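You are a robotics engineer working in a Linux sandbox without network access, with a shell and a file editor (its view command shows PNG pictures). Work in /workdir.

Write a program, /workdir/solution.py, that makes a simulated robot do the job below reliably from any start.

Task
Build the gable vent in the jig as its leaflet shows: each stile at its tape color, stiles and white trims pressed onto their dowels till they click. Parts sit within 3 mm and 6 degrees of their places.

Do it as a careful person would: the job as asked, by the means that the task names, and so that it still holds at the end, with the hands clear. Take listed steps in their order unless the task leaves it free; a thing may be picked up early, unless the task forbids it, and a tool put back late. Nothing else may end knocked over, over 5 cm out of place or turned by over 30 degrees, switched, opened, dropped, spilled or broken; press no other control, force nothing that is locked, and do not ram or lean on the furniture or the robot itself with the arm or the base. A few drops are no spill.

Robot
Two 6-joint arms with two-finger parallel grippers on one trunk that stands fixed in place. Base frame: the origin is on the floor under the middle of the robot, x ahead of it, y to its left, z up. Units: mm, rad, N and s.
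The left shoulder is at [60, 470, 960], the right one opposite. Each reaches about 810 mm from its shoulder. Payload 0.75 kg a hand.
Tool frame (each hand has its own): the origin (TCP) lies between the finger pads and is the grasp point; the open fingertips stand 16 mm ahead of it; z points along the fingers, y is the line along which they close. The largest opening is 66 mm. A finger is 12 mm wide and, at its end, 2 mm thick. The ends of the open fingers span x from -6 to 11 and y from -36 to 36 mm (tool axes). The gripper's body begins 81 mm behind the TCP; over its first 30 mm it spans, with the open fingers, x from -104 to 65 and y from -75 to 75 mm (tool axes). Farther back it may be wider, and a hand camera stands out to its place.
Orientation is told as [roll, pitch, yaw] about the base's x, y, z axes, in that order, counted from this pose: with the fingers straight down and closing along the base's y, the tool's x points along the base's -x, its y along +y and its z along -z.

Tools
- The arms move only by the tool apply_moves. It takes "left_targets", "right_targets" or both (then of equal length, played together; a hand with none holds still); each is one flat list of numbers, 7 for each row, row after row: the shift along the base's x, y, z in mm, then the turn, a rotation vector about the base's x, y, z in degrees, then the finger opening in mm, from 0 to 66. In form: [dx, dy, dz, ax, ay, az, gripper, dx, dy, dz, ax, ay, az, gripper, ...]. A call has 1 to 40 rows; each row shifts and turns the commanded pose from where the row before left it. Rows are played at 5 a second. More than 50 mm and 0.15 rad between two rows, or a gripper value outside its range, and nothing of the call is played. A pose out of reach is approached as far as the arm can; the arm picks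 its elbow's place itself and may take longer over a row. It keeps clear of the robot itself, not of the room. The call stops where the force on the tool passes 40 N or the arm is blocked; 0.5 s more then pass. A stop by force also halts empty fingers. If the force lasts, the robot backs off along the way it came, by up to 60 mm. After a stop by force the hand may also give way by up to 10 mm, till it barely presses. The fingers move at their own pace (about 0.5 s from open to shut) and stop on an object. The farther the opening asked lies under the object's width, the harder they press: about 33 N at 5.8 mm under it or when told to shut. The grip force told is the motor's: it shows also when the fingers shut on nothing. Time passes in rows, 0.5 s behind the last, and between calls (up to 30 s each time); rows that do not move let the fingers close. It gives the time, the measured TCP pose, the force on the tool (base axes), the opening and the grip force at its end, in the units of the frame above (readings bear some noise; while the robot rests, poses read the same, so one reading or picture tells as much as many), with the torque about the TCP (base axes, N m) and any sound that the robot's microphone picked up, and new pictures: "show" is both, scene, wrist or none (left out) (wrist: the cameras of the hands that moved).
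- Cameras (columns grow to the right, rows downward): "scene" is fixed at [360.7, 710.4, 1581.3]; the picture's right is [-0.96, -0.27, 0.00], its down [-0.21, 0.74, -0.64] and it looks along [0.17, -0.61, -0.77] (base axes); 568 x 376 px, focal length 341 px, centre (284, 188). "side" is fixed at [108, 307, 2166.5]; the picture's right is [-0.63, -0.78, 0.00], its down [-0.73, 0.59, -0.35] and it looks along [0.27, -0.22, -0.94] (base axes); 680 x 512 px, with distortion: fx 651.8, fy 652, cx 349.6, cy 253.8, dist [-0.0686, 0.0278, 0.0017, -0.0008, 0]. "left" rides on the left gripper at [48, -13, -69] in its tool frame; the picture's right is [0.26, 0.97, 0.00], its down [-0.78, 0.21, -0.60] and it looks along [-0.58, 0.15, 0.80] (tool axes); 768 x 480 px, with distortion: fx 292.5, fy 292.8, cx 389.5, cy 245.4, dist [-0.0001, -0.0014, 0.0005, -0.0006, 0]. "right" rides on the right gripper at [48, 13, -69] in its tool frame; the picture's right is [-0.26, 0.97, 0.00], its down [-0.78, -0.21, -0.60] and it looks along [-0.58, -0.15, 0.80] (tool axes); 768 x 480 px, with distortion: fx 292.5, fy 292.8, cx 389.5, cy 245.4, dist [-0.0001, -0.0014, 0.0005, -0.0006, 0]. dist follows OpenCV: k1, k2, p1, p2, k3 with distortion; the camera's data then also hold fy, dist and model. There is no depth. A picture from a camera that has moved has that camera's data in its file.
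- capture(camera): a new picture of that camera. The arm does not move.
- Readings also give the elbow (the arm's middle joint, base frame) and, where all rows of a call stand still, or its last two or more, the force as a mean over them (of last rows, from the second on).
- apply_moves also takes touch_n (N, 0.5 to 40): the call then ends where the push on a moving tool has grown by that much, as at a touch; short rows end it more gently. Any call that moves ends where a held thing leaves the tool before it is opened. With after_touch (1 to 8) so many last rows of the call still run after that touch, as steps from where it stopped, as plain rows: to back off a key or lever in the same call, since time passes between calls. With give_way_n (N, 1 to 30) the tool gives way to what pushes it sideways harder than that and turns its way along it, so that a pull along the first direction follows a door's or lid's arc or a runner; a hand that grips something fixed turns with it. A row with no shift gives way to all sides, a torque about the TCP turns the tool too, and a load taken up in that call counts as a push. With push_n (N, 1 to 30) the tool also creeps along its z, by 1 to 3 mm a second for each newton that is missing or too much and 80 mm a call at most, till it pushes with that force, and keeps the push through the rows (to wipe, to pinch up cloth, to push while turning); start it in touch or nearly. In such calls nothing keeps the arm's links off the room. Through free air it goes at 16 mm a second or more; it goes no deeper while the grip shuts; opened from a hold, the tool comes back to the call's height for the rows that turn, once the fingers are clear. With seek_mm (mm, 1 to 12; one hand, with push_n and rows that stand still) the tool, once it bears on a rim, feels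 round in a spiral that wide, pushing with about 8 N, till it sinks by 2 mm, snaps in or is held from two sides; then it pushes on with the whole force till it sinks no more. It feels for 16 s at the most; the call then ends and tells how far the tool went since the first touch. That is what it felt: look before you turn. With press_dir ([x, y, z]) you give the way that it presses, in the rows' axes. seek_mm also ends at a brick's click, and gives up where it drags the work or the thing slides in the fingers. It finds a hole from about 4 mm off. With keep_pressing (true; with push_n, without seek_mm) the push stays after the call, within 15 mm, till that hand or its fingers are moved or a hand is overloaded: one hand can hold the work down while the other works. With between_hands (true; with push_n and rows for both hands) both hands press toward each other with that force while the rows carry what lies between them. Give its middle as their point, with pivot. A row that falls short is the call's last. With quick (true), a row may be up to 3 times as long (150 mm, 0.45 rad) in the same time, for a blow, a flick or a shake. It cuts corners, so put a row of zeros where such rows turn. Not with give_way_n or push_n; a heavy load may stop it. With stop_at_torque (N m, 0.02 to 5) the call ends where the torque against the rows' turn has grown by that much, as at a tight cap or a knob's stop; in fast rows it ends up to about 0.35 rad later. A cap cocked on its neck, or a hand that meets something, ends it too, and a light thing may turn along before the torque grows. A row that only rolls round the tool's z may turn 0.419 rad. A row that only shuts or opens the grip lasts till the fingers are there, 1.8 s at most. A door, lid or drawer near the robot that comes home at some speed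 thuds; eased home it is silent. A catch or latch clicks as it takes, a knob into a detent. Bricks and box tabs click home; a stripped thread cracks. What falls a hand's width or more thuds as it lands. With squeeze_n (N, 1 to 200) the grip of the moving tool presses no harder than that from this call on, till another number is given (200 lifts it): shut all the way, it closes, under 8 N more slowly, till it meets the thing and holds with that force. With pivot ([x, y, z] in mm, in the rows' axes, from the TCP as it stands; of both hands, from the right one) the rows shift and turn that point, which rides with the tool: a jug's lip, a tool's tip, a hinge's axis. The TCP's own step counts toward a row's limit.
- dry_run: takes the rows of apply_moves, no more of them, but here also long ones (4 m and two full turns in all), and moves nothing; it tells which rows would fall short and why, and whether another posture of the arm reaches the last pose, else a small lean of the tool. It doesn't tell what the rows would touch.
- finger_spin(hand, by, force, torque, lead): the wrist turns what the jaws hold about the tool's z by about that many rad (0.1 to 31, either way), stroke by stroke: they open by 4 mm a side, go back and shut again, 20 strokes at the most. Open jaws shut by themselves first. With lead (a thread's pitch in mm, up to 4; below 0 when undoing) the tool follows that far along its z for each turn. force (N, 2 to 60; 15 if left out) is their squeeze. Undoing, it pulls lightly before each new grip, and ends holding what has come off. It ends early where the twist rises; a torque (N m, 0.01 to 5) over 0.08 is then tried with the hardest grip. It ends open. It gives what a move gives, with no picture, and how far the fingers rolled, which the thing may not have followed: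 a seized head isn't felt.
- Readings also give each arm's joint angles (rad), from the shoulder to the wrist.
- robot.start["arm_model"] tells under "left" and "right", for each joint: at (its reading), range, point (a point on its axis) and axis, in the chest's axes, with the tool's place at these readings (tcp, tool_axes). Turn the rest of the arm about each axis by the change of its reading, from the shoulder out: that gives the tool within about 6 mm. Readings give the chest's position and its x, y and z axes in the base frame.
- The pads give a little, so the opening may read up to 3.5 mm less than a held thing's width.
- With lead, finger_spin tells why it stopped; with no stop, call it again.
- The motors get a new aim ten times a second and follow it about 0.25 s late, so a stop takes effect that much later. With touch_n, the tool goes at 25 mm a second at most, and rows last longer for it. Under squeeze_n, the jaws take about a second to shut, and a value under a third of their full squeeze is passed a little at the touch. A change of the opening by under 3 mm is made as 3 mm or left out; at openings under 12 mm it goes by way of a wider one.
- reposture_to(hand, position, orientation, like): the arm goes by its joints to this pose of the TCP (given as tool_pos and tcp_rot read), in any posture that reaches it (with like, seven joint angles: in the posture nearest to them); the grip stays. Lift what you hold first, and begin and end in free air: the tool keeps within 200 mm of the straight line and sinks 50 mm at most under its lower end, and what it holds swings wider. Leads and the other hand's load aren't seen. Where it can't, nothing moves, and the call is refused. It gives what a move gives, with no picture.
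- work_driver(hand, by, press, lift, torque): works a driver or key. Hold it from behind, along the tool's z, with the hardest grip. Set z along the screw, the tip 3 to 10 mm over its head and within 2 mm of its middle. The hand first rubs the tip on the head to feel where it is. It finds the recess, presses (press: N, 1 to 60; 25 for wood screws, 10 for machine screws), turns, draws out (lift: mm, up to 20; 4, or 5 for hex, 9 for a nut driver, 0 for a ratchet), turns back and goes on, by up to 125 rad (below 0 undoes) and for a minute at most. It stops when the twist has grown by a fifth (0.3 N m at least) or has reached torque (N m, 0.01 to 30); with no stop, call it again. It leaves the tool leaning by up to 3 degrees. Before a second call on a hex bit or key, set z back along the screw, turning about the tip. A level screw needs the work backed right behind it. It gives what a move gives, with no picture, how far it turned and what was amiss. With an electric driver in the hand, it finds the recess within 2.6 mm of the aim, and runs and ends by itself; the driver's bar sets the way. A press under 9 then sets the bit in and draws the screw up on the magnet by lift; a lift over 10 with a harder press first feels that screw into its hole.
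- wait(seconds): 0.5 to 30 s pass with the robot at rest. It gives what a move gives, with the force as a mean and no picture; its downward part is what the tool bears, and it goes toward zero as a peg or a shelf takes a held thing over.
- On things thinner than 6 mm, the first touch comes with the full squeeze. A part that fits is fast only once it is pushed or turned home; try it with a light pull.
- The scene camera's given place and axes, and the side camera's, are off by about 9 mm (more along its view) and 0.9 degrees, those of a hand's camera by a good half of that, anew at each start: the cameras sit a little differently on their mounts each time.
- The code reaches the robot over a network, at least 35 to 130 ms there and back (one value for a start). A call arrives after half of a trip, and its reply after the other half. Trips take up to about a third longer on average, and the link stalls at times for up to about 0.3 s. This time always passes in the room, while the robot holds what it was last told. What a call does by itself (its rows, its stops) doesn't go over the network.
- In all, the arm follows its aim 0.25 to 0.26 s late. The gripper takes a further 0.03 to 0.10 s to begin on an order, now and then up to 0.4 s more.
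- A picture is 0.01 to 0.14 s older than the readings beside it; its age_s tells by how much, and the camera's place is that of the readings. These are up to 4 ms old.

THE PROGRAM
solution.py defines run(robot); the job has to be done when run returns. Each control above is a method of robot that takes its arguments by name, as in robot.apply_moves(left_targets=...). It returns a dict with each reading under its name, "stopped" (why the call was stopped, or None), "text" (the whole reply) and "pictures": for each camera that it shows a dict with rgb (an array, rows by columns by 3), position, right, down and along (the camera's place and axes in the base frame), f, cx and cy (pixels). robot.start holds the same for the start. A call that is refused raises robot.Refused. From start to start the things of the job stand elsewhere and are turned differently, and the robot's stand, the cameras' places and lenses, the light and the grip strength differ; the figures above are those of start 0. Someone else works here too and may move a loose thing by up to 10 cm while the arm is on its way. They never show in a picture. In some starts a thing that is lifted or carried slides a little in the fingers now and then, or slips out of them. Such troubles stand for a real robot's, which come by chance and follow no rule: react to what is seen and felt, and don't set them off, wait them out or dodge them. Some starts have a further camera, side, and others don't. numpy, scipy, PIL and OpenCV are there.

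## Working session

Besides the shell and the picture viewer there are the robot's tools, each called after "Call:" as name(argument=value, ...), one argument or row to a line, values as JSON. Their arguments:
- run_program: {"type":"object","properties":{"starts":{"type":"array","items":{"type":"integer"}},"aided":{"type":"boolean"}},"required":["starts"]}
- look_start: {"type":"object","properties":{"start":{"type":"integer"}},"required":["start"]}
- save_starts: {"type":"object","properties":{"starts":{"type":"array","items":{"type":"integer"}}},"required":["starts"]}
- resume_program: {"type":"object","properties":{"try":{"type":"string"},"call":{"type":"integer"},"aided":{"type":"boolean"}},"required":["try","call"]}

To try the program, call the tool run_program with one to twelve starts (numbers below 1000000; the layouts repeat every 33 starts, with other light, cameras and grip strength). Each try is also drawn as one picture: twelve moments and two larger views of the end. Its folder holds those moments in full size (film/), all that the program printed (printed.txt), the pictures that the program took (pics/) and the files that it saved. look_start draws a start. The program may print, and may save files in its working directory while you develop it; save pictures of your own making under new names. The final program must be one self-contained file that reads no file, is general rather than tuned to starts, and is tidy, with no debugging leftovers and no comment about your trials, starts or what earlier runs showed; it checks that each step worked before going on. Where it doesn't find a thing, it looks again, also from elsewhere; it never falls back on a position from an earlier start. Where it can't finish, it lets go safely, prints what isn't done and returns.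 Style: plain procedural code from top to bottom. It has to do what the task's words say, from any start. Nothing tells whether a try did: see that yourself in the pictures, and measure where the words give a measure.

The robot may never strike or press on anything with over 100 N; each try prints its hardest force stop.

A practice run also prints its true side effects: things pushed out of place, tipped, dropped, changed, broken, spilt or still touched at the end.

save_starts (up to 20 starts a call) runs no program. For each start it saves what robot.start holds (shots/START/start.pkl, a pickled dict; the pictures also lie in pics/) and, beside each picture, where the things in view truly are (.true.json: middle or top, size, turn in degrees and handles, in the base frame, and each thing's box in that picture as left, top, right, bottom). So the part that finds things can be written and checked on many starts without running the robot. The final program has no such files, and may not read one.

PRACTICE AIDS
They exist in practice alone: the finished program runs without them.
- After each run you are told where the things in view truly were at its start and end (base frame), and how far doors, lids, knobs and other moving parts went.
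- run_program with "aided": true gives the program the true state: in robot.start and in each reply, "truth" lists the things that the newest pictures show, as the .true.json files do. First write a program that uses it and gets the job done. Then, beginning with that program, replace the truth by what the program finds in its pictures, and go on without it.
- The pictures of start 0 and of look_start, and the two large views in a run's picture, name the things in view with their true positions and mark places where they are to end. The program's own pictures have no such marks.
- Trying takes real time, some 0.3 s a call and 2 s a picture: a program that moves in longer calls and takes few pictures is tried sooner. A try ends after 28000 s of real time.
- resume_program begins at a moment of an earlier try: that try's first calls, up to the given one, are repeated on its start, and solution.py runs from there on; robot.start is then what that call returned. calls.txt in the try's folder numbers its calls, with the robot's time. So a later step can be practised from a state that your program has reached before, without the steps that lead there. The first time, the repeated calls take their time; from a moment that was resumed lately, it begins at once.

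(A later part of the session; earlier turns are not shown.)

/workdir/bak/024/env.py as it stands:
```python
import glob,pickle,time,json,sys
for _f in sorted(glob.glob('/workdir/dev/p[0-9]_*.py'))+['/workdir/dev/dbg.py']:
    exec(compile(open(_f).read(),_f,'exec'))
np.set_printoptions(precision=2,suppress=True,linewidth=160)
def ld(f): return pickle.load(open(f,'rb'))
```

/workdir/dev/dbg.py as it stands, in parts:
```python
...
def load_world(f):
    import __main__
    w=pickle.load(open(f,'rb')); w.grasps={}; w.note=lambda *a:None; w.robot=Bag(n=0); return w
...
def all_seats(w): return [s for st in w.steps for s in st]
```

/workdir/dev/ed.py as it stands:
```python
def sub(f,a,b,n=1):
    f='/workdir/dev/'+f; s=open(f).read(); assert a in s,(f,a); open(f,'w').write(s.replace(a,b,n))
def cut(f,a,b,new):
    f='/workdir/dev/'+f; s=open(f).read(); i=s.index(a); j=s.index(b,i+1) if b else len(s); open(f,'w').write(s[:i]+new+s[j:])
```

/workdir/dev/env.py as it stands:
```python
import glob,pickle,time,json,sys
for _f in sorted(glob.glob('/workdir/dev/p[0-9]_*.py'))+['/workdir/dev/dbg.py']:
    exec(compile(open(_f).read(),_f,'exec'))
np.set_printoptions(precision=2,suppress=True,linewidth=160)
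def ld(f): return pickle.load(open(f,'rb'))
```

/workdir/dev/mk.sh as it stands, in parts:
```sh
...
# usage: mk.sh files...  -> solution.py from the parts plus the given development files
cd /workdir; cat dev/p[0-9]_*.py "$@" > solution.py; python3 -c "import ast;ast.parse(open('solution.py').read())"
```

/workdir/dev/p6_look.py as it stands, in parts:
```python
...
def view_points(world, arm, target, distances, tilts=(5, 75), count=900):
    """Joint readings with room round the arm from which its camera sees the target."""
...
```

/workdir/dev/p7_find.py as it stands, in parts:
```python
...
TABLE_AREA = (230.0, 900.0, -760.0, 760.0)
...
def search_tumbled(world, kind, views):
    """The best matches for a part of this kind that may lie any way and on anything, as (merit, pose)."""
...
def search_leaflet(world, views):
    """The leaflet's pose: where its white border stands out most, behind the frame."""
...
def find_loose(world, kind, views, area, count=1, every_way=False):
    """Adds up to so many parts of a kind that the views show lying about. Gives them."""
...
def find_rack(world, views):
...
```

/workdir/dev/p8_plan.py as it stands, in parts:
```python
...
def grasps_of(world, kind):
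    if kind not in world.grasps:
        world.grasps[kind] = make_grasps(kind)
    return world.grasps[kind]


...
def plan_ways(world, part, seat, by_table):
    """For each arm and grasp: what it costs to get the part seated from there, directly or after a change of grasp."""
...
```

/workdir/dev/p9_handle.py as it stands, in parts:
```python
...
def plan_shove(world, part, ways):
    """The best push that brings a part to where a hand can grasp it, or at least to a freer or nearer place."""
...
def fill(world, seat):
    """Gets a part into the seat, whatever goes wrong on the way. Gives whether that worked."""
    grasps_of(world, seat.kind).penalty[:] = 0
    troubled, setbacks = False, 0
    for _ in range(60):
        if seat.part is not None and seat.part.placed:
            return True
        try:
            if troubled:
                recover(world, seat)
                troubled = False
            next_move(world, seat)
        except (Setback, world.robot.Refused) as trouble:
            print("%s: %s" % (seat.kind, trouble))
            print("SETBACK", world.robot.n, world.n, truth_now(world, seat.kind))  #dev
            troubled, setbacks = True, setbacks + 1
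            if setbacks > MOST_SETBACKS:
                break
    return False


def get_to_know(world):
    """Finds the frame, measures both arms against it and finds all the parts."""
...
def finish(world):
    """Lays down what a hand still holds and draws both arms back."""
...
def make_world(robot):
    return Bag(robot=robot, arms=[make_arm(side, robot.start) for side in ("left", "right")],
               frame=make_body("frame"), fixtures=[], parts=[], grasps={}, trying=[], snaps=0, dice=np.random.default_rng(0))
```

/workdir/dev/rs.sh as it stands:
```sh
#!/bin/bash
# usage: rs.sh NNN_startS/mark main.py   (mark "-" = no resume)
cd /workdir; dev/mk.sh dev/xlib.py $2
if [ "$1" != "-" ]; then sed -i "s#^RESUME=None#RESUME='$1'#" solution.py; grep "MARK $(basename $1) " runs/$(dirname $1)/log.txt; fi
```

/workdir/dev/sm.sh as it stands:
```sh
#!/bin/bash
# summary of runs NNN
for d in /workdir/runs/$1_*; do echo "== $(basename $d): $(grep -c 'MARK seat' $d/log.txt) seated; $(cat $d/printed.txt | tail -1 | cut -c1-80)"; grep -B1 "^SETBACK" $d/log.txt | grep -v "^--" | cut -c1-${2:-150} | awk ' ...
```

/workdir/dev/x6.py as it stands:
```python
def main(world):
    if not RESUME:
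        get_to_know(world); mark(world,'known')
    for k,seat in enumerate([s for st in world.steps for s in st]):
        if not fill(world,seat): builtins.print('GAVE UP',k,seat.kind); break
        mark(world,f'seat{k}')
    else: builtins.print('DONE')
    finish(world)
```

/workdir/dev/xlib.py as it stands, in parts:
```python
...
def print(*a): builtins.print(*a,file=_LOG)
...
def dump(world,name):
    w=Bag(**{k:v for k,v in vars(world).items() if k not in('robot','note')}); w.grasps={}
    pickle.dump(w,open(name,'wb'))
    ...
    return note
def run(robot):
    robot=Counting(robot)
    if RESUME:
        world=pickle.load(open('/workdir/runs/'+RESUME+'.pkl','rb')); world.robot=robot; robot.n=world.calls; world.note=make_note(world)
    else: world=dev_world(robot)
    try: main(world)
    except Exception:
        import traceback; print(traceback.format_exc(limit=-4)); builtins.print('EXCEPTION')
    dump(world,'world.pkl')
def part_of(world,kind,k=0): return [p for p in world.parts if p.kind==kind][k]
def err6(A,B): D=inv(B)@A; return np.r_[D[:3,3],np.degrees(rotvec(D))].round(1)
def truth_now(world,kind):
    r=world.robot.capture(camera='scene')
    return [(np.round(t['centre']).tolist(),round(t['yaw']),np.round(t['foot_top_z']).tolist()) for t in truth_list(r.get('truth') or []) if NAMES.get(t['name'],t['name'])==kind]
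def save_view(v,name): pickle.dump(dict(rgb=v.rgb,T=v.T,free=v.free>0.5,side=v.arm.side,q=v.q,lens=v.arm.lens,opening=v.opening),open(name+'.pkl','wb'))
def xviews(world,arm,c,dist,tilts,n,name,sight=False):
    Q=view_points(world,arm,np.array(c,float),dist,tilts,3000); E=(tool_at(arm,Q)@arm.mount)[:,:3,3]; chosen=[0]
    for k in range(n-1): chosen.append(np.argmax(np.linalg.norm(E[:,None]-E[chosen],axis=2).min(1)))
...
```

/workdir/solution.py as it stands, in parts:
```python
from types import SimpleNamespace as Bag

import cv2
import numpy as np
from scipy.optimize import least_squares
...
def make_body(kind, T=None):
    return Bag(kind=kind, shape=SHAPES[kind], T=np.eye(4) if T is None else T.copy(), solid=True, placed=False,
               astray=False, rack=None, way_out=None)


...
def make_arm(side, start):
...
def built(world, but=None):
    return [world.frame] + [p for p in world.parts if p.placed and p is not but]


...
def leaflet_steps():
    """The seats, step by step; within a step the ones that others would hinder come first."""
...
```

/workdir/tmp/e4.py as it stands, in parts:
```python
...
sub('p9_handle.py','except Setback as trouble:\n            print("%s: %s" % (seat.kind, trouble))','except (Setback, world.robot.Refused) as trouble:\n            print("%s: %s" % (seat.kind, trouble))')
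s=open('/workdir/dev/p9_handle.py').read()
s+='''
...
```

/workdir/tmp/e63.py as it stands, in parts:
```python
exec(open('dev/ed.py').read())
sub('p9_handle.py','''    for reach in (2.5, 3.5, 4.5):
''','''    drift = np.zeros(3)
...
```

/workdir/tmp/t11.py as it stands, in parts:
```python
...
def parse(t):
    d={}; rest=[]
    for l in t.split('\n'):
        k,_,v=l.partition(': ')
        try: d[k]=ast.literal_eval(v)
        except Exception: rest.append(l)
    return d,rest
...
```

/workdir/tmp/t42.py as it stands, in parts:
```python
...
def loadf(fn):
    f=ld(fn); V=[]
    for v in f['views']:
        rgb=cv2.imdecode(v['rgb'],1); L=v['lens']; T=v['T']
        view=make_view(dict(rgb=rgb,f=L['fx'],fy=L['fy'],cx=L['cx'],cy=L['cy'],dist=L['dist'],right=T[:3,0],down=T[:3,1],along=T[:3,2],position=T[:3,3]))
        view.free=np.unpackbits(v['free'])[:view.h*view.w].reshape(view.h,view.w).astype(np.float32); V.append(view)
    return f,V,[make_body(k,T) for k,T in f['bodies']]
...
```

View /workdir/tmp/m.png

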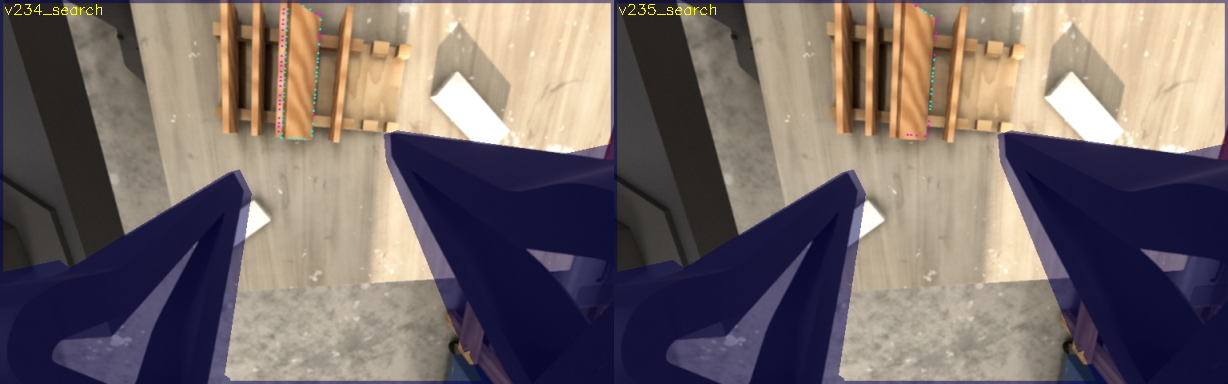

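```bash
cd /workdir && python3 - <<'EOF'
exec(open('dev/ed.py').read())
s=open('dev/p9_handle.py').read().rstrip('\n')
s+='''


def run(robot):
    world = make_world(robot)
    seats = [seat for step in leaflet_steps() for seat in step]
    try:
        get_to_know(world)
        for seat in seats:
            if not fill(world, seat):
                break
    except world.troubles as trouble:
        print(trouble)
    finish(world)
    missing = [seat.kind for seat in seats if seat.part is None or not seat.part.placed]
    print("Not done: " + ", ".join(missing) if missing else "The vent is built.")
'''
open('dev/p9_handle.py','w').write(s)
sub('p9_handle.py','except (Setback, world.robot.Refused) as trouble:','except world.troubles as trouble:',9)
sub('p9_handle.py','''    return Bag(robot=robot, arms=[make_arm(side, robot.start) for side in ("left", "right")],
               frame=make_body("frame"), fixtures=[], parts=[], grasps={}, trying=[], snaps=0, dice=np.random.default_rng(0))''',
'''    return Bag(robot=robot, arms=[make_arm(side, robot.start) for side in ("left", "right")],
               frame=make_body("frame"), fixtures=[], parts=[], grasps={}, trying=[], snaps=0,
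               dice=np.random.default_rng(0), troubles=(Setback, robot.Refused, ValueError))''')
sub('p9_handle.py','''            print("SETBACK"''','''            if isinstance(trouble, ValueError): import traceback; print(traceback.format_exc(limit=-4))  #dev
            print("SETBACK"''')
sub('xlib.py',"if k not in('robot','note')}","if k not in('robot','note','troubles')}")
sub('xlib.py',"world.robot=robot; robot.n=world.calls;","world.robot=robot; world.troubles=(Setback,robot.Refused,ValueError); robot.n=world.calls;")
EOF
cat > dev/final.sh <<'EOF'
#!/bin/bash
# builds the final solution.py (no development lines)
cd /workdir; python3 - <<'PY'
import glob,re,ast
s='\n\n'.join(open(f).read().strip('\n')+'\n' for f in ['dev/head.py']+sorted(glob.glob('dev/p[0-9]_*.py')))
s=''.join(l for l in s.splitlines(True) if not l.rstrip().endswith('#dev'))
s=re.sub(r'\n{4,}','\n\n\n',s).replace('"""\n\n\nfrom types','"""\n\nfrom types')
ast.parse(s); open('solution.py','w').write(s)
names=[n.name for n in ast.parse(s).body if isinstance(n,(ast.FunctionDef,ast.ClassDef))]+[t.id for n in ast.parse(s).body if isinstance(n,ast.Assign) for t in n.targets if isinstance(t,ast.Name)]
print(len(s.splitlines()),'lines; unused:',[n for n in names if len(re.findall(r'\b'+n+r'\b',s))<2 and n!='run'],'; longest',max(map(len,s.splitlines())))
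PY
EOF
chmod +x dev/final.sh
cat > dev/head.py <<'EOF'
"""Builds the gable vent: stiles, end boards, slats, long trims and short trims, in the leaflet's order.

The hands' cameras find the frame and the parts by fitting their edges, and both arms are calibrated
against the frame. Each part is picked up, passed to the other hand if its seat calls for that, measured
in the hand, guided into its seat, pressed home and measured there. After a setback the hands draw back,
whatever has gone astray is looked for again, and the step is planned anew.
"""
EOF
dev/final.sh; cp solution.py bak/final_v1.py; dev/rs.sh - dev/x6.py
```

```text
2534 lines; unused: [] ; longest 148
```

Call:
run_program(
  starts=[137,157,158,162,164,136,139,144],
  aided=true,
)

```text
start 137: the program ran to its end; ended at 1503 s after 832 calls; force stops 1, the hardest at 42 N; side effects: none; picture: runs/031_start137/film.png
truly, at the start (base frame, mm): end board middle [653.0, -244.0, 773.0], turned -92.0 degrees; end board middle [687.0, -245.0, 773.0], turned -92.0 degrees; cedar slat middle [483.0, -239.0, 770.0], turned -92.0 degrees; cedar slat middle [517.0, -240.0, 770.0], turned -92.0 degrees; cedar slat middle [551.0, -241.0, 770.0], turned -92.0 degrees; cedar slat middle [585.0, -242.0, 770.0], turned -92.0 degrees; cedar slat middle [619.0, -243.0, 770.0], turned -92.0 degrees; blue taped stile middle [707.0, 239.0, 767.0], turned -7.0 degrees; green taped stile middle [624.0, 299.0, 767.0], turned 2.0 degrees; long trim middle [535.0, 390.0, 749.0], turned 180.0 degrees; long trim middle [551.0, 533.0, 749.0], turned 18.0 degrees; short trim middle [553.0, -364.0, 749.0], turned 10.0 degrees; short trim middle [572.0, -475.0, 749.0], turned 0.0 degrees; slat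 rack middle [585.0, -242.0, 750.0], turned -92.0 degrees; screen frame middle [580.0, 30.0, 753.0], turned -90.0 degrees
truly, at the end (base frame, mm): end board middle [579.0, -88.0, 779.0], turned 180.0 degrees; end board middle [580.0, 150.0, 779.0], turned 0.0 degrees; cedar slat middle [580.0, -51.0, 772.0], turned 180.0 degrees; cedar slat middle [580.0, -11.0, 772.0], turned 0.0 degrees; cedar slat middle [579.0, 29.0, 772.0], turned 0.0 degrees; cedar slat middle [581.0, 69.0, 772.0], turned 180.0 degrees; cedar slat middle [581.0, 109.0, 772.0], turned 180.0 degrees; blue taped stile middle [501.0, 31.0, 779.0], turned -90.0 degrees; green taped stile middle [659.0, 30.0, 779.0], turned -90.0 degrees; long trim middle [662.0, 30.0, 805.0], turned 90.0 degrees; long trim middle [498.0, 31.0, 805.0], turned -90.0 degrees; short trim middle [580.0, 150.0, 805.0], turned 0.0 degrees; short trim middle [579.0, -88.0, 805.0], turned 0.0 degrees; slat rack middle [581.0, -243.0, 750.0], turned -93.0 degrees
DONE

start 157: the program ran to its end; ended at 1672 s after 808 calls; force stops 0; side effects: none; picture: runs/031_start157/film.png
truly, at the start (base frame, mm): end board middle [607.0, -180.0, 773.0], turned -80.0 degrees; end board middle [640.0, -174.0, 773.0], turned -80.0 degrees; cedar slat middle [440.0, -210.0, 770.0], turned -80.0 degrees; cedar slat middle [473.0, -204.0, 770.0], turned -80.0 degrees; cedar slat middle [506.0, -198.0, 770.0], turned -80.0 degrees; cedar slat middle [540.0, -192.0, 770.0], turned -80.0 degrees; cedar slat middle [573.0, -186.0, 770.0], turned -80.0 degrees; blue taped stile middle [599.0, 263.0, 767.0], turned -1.0 degrees; green taped stile middle [609.0, 340.0, 767.0], turned -1.0 degrees;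 long trim middle [583.0, 394.0, 749.0], turned 2.0 degrees; long trim middle [601.0, 500.0, 749.0], turned -8.0 degrees; short trim middle [517.0, -372.0, 749.0], turned 151.0 degrees; short trim middle [746.0, -279.0, 749.0], turned -135.0 degrees; slat rack middle [540.0, -192.0, 750.0], turned -80.0 degrees; screen frame middle [580.0, 80.0, 753.0], turned -90.0 degrees
truly, at the end (base frame, mm): end board middle [580.0, -39.0, 779.0], turned 180.0 degrees; end board middle [580.0, 198.0, 779.0], turned 0.0 degrees; cedar slat middle [580.0, -3.0, 772.0], turned 180.0 degrees; cedar slat middle [581.0, 37.0, 772.0], turned 180.0 degrees; cedar slat middle [581.0, 77.0, 772.0], turned 180.0 degrees; cedar slat middle [581.0, 117.0, 772.0], turned 180.0 degrees; cedar slat middle [581.0, 157.0, 772.0], turned 180.0 degrees; blue taped stile middle [502.0, 79.0, 779.0], turned -90.0 degrees; green taped stile middle [660.0, 79.0, 779.0], turned -90.0 degrees; long trim middle [499.0, 79.0, 805.0], turned -90.0 degrees; long trim middle [663.0, 79.0, 805.0], turned -90.0 degrees; short trim middle [580.0, -39.0, 805.0], turned 180.0 degrees; short trim middle [580.0, 198.0, 805.0], turned 0.0 degrees; slat rack middle [538.0, -192.0, 750.0], turned -80.0 degrees
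DONE

start 158: the program did not end by itself; ended at 123 s after 55 calls; force stops 0; side effects: none; picture: runs/031_start158/film.png
truly, at the start (base frame, mm): end board middle [639.0, -233.0, 773.0], turned -90.0 degrees; end board middle [673.0, -233.0, 773.0], turned -90.0 degrees; cedar slat middle [469.0, -233.0, 770.0], turned -90.0 degrees; cedar slat middle [503.0, -233.0, 770.0], turned -90.0 degrees; cedar slat middle [537.0, -233.0, 770.0], turned -90.0 degrees; cedar slat middle [571.0, -233.0, 770.0], turned -90.0 degrees; cedar slat middle [605.0, -233.0, 770.0], turned -90.0 degrees; blue taped stile middle [575.0, 218.0, 767.0], turned 4.0 degrees; green taped stile middle [576.0, 295.0, 767.0], turned 2.0 degrees; long trim middle [608.0, 356.0, 749.0], turned -1.0 degrees; long trim middle [638.0, 491.0, 749.0], turned 6.0 degrees; short trim middle [509.0, -438.0, 749.0], turned -89.0 degrees; short trim middle [655.0, -452.0, 749.0], turned 117.0 degrees; screen frame middle [580.0, 30.0, 753.0], turned -90.0 degrees; slat rack middle [571.0, -233.0, 750.0], turned -90.0 degrees
truly, at the end (base frame, mm): end board middle [639.0, -233.0, 773.0], turned -90.0 degrees; end board middle [673.0, -233.0, 773.0], turned -90.0 degrees; cedar slat middle [469.0, -233.0, 770.0], turned -90.0 degrees; cedar slat middle [503.0, -233.0, 770.0], turned -90.0 degrees; cedar slat middle [537.0, -233.0, 770.0], turned -90.0 degrees; cedar slat middle [571.0, -233.0, 770.0], turned -90.0 degrees; cedar slat middle [605.0, -233.0, 770.0], turned -90.0 degrees; blue taped stile middle [575.0, 218.0, 767.0], turned 4.0 degrees; green taped stile middle [576.0, 295.0, 767.0], turned 2.0 degrees; long trim middle [608.0, 356.0, 749.0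], turned -1.0 degrees; long trim middle [638.0, 491.0, 749.0], turned 6.0 degrees; short trim middle [509.0, -438.0, 749.0], turned -89.0 degrees; short trim middle [655.0, -452.0, 749.0], turned 117.0 degrees; slat rack middle [571.0, -233.0, 750.0], turned -90.0 degrees

start 162: the program ran to its end; ended at 1713 s after 948 calls; force stops 0; side effects: none; picture: runs/031_start162/film.png
truly, at the start (base frame, mm): end board middle [667.0, -262.0, 773.0], turned -94.0 degrees; end board middle [701.0, -265.0, 773.0], turned -94.0 degrees; cedar slat middle [497.0, -249.0, 770.0], turned -94.0 degrees; cedar slat middle [531.0, -252.0, 770.0], turned -94.0 degrees; cedar slat middle [565.0, -254.0, 770.0], turned -94.0 degrees; cedar slat middle [599.0, -257.0, 770.0], turned -94.0 degrees; cedar slat middle [633.0, -260.0, 770.0], turned -94.0 degrees; blue taped stile middle [523.0, 234.0, 767.0], turned -3.0 degrees; green taped stile middle [547.0, 282.0, 767.0], turned 1.0 degrees; long trim middle [578.0, 400.0, 749.0], turned -8.0 degrees; long trim middle [576.0, 548.0, 749.0], turned 18.0 degrees; short trim middle [495.0, -370.0, 749.0], turned 0.0 degrees; short trim middle [553.0, -468.0, 749.0], turned 1.0 degrees; slat rack middle [599.0, -257.0, 750.0], turned -94.0 degrees; screen frame middle [580.0, 30.0, 753.0], turned -90.0 degrees
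truly, at the end (base frame, mm): end board middle [580.0, -90.0, 779.0], turned 180.0 degrees; end board middle [581.0, 149.0, 779.0], turned 0.0 degrees; cedar slat middle [580.0, -52.0, 772.0], turned 0.0 degrees; cedar slat middle [580.0, -12.0, 772.0], turned 180.0 degrees; cedar slat middle [581.0, 28.0, 772.0], turned 180.0 degrees; cedar slat middle [581.0, 68.0, 772.0], turned 180.0 degrees; cedar slat middle [581.0, 108.0, 772.0], turned 180.0 degrees; blue taped stile middle [502.0, 30.0, 779.0], turned -90.0 degrees; green taped stile middle [660.0, 29.0, 779.0], turned -90.0 degrees; long trim middle [499.0, 30.0, 805.0], turned -90.0 degrees; long trim middle [663.0, 29.0, 805.0], turned -90.0 degrees; short trim middle [580.0, -90.0, 805.0], turned 180.0 degrees; short trim middle [581.0, 149.0, 805.0], turned 0.0 degrees; slat rack middle [594.0, -257.0, 750.0], turned -95.0 degrees
DONE

start 164: the program ran to its end; ended at 1690 s after 1006 calls; force stops 1, the hardest at 40 N; side effects: none; picture: runs/031_start164/film.png
truly, at the start (base frame, mm): end board middle [546.0, -232.0, 773.0], turned -85.0 degrees; end board middle [580.0, -230.0, 773.0], turned -85.0 degrees; cedar slat middle [376.0, -246.0, 770.0], turned -85.0 degrees; cedar slat middle [410.0, -243.0, 770.0], turned -85.0 degrees; cedar slat middle [444.0, -241.0, 770.0], turned -85.0 degrees; cedar slat middle [478.0, -238.0, 770.0], turned -85.0 degrees; cedar slat middle [512.0, -235.0, 770.0], turned -85.0 degrees; blue taped stile middle [602.0, 216.0, 767.0], turned -179.0 degrees; green taped stile middle [713.0, 273.0, 767.0], turned 175.0 degrees; long trim middle [597.0, 362.0, 749.0], turned 0.0 degrees; long trim middle [629.0, 448.0,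 749.0], turned 11.0 degrees; short trim middle [420.0, -408.0, 749.0], turned -91.0 degrees; short trim middle [603.0, -417.0, 749.0], turned 151.0 degrees; slat rack middle [478.0, -238.0, 750.0], turned -85.0 degrees; screen frame middle [530.0, 30.0, 753.0], turned -90.0 degrees
truly, at the end (base frame, mm): end board middle [531.0, -89.0, 779.0], turned -180.0 degrees; end board middle [531.0, 148.0, 779.0], turned 0.0 degrees; cedar slat middle [531.0, -52.0, 772.0], turned 0.0 degrees; cedar slat middle [532.0, -12.0, 772.0], turned 0.0 degrees; cedar slat middle [531.0, 28.0, 772.0], turned 0.0 degrees; cedar slat middle [530.0, 68.0, 772.0], turned 0.0 degrees; cedar slat middle [530.0, 108.0, 772.0], turned -180.0 degrees; blue taped stile middle [452.0, 29.0, 779.0], turned -90.0 degrees; green taped stile middle [610.0, 29.0, 779.0], turned -90.0 degrees; long trim middle [449.0, 29.0, 805.0], turned -90.0 degrees; long trim middle [613.0, 29.0, 805.0], turned -90.0 degrees; short trim middle [531.0, -89.0, 805.0], turned -180.0 degrees; short trim middle [531.0, 148.0, 805.0], turned 0.0 degrees; slat rack middle [476.0, -238.0, 750.0], turned -86.0 degrees
DONE

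start 136: the program did not end by itself; ended at 147 s after 60 calls; force stops 0; side effects: none; picture: runs/031_start136/film.png
truly, at the start (base frame, mm): end board middle [603.0, -181.0, 773.0], turned -88.0 degrees; end board middle [637.0, -179.0, 773.0], turned -88.0 degrees; cedar slat middle [433.0, -188.0, 770.0], turned -88.0 degrees; cedar slat middle [467.0, -187.0, 770.0], turned -88.0 degrees; cedar slat middle [501.0, -185.0, 770.0], turned -88.0 degrees; cedar slat middle [535.0, -184.0, 770.0], turned -88.0 degrees; cedar slat middle [569.0, -182.0, 770.0], turned -88.0 degrees; blue taped stile middle [483.0, 273.0, 767.0], turned -4.0 degrees; green taped stile middle [525.0, 337.0, 767.0], turned 8.0 degrees; long trim middle [512.0, 409.0, 749.0], turned -2.0 degrees; long trim middle [611.0, 533.0, 749.0], turned 17.0 degrees; short trim middle [449.0, -404.0, 749.0], turned -143.0 degrees; short trim middle [619.0, -334.0, 749.0], turned 176.0 degrees; slat rack middle [535.0, -184.0, 750.0], turned -88.0 degrees; screen frame middle [530.0, 80.0, 753.0], turned -90.0 degrees
truly, at the end (base frame, mm): end board middle [603.0, -181.0, 773.0], turned -88.0 degrees; end board middle [637.0, -179.0, 773.0], turned -88.0 degrees; cedar slat middle [433.0, -188.0, 770.0], turned -88.0 degrees; cedar slat middle [467.0, -187.0, 770.0], turned -88.0 degrees; cedar slat middle [501.0, -185.0, 770.0], turned -88.0 degrees; cedar slat middle [535.0, -184.0, 770.0], turned -88.0 degrees; cedar slat middle [569.0, -182.0, 770.0], turned -88.0 degrees; blue taped stile middle [483.0, 273.0, 767.0], turned -4.0 degrees; green taped stile middle [525.0, 337.0, 767.0], turned 8.0 degrees; long trim middle [512.0, 409.0, 749.0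], turned -2.0 degrees; long trim middle [611.0, 533.0, 749.0], turned 17.0 degrees; short trim middle [449.0, -404.0, 749.0], turned -143.0 degrees; short trim middle [619.0, -334.0, 749.0], turned 176.0 degrees; slat rack middle [535.0, -184.0, 750.0], turned -88.0 degrees

start 139: the program ran to its end; ended at 1832 s after 958 calls; force stops 0; side effects: none; picture: runs/031_start139/film.png
truly, at the start (base frame, mm): end board middle [481.0, -238.0, 773.0], turned -91.0 degrees; end board middle [515.0, -239.0, 773.0], turned -91.0 degrees; cedar slat middle [311.0, -236.0, 770.0], turned -91.0 degrees; cedar slat middle [345.0, -236.0, 770.0], turned -91.0 degrees; cedar slat middle [379.0, -237.0, 770.0], turned -91.0 degrees; cedar slat middle [413.0, -237.0, 770.0], turned -91.0 degrees; cedar slat middle [447.0, -238.0, 770.0], turned -91.0 degrees; blue taped stile middle [426.0, 241.0, 767.0], turned 0.0 degrees; green taped stile middle [508.0, 288.0, 767.0], turned 2.0 degrees; long trim middle [401.0, 371.0, 749.0], turned -4.0 degrees; long trim middle [568.0, 501.0, 749.0], turned -8.0 degrees; short trim middle [432.0, -420.0, 749.0], turned 176.0 degrees; short trim middle [615.0, -391.0, 749.0], turned -1.0 degrees; screen frame middle [430.0, 30.0, 753.0], turned -90.0 degrees; slat rack middle [413.0, -237.0, 750.0], turned -91.0 degrees; gable vent leaflet middle [698.0, -88.0, 873.0], turned -96.0 degrees
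truly, at the end (base frame, mm): end board middle [431.0, -88.0, 779.0], turned 0.0 degrees; end board middle [431.0, 149.0, 779.0], turned 0.0 degrees; cedar slat middle [431.0, -51.0, 772.0], turned 180.0 degrees; cedar slat middle [431.0, -11.0, 772.0], turned 180.0 degrees; cedar slat middle [431.0, 29.0, 772.0], turned 180.0 degrees; cedar slat middle [430.0, 69.0, 772.0], turned 180.0 degrees; cedar slat middle [430.0, 109.0, 772.0], turned 180.0 degrees; blue taped stile middle [352.0, 31.0, 779.0], turned -90.0 degrees; green taped stile middle [510.0, 31.0, 779.0], turned -90.0 degrees; long trim middle [513.0, 31.0, 805.0], turned 90.0 degrees; long trim middle [349.0, 31.0, 805.0], turned 90.0 degrees; short trim middle [431.0, -88.0, 805.0], turned 180.0 degrees; short trim middle [431.0, 149.0, 805.0], turned 180.0 degrees; slat rack middle [412.0, -238.0, 750.0], turned -91.0 degrees
DONE

start 144: the program ran to its end; ended at 1839 s after 831 calls; force stops 0; side effects: none; picture: runs/031_start144/film.png
truly, at the start (base frame, mm): end board middle [526.0, -206.0, 773.0], turned -84.0 degrees; end board middle [560.0, -202.0, 773.0], turned -84.0 degrees; cedar slat middle [357.0, -224.0, 770.0], turned -84.0 degrees; cedar slat middle [391.0, -221.0, 770.0], turned -84.0 degrees; cedar slat middle [425.0, -217.0, 770.0], turned -84.0 degrees; cedar slat middle [459.0, -213.0, 770.0], turned -84.0 degrees; cedar slat middle [492.0, -209.0, 770.0], turned -84.0 degrees; blue taped stile middle [440.0, 295.0, 767.0], turned 1.0 degrees; green taped stile middle [451.0, 360.0, 767.0], turned 0.0 degrees; long trim middle [477.0, 416.0, 749.0], turned -3.0 degrees; long trim middle [474.0, 562.0, 749.0], turned 171.0 degrees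; short trim middle [393.0, -406.0, 749.0], turned 79.0 degrees; short trim middle [527.0, -346.0, 749.0], turned -5.0 degrees; slat rack middle [459.0, -213.0, 750.0], turned -84.0 degrees; screen frame middle [480.0, 80.0, 753.0], turned -90.0 degrees
truly, at the end (base frame, mm): end board middle [480.0, -39.0, 779.0], turned 180.0 degrees; end board middle [481.0, 200.0, 779.0], turned 0.0 degrees; cedar slat middle [481.0, -1.0, 772.0], turned 0.0 degrees; cedar slat middle [481.0, 39.0, 772.0], turned 0.0 degrees; cedar slat middle [481.0, 79.0, 772.0], turned 0.0 degrees; cedar slat middle [481.0, 119.0, 772.0], turned 0.0 degrees; cedar slat middle [481.0, 159.0, 772.0], turned 0.0 degrees; blue taped stile middle [401.0, 81.0, 779.0], turned -90.0 degrees; green taped stile middle [559.0, 80.0, 779.0], turned -90.0 degrees; long trim middle [398.0, 81.0, 805.0], turned 89.0 degrees; long trim middle [562.0, 80.0, 805.0], turned -90.0 degrees; short trim middle [480.0, -39.0, 805.0], turned 180.0 degrees; short trim middle [481.0, 200.0, 805.0], turned 180.0 degrees; slat rack middle [457.0, -213.0, 750.0], turned -83.0 degrees
DONE
```

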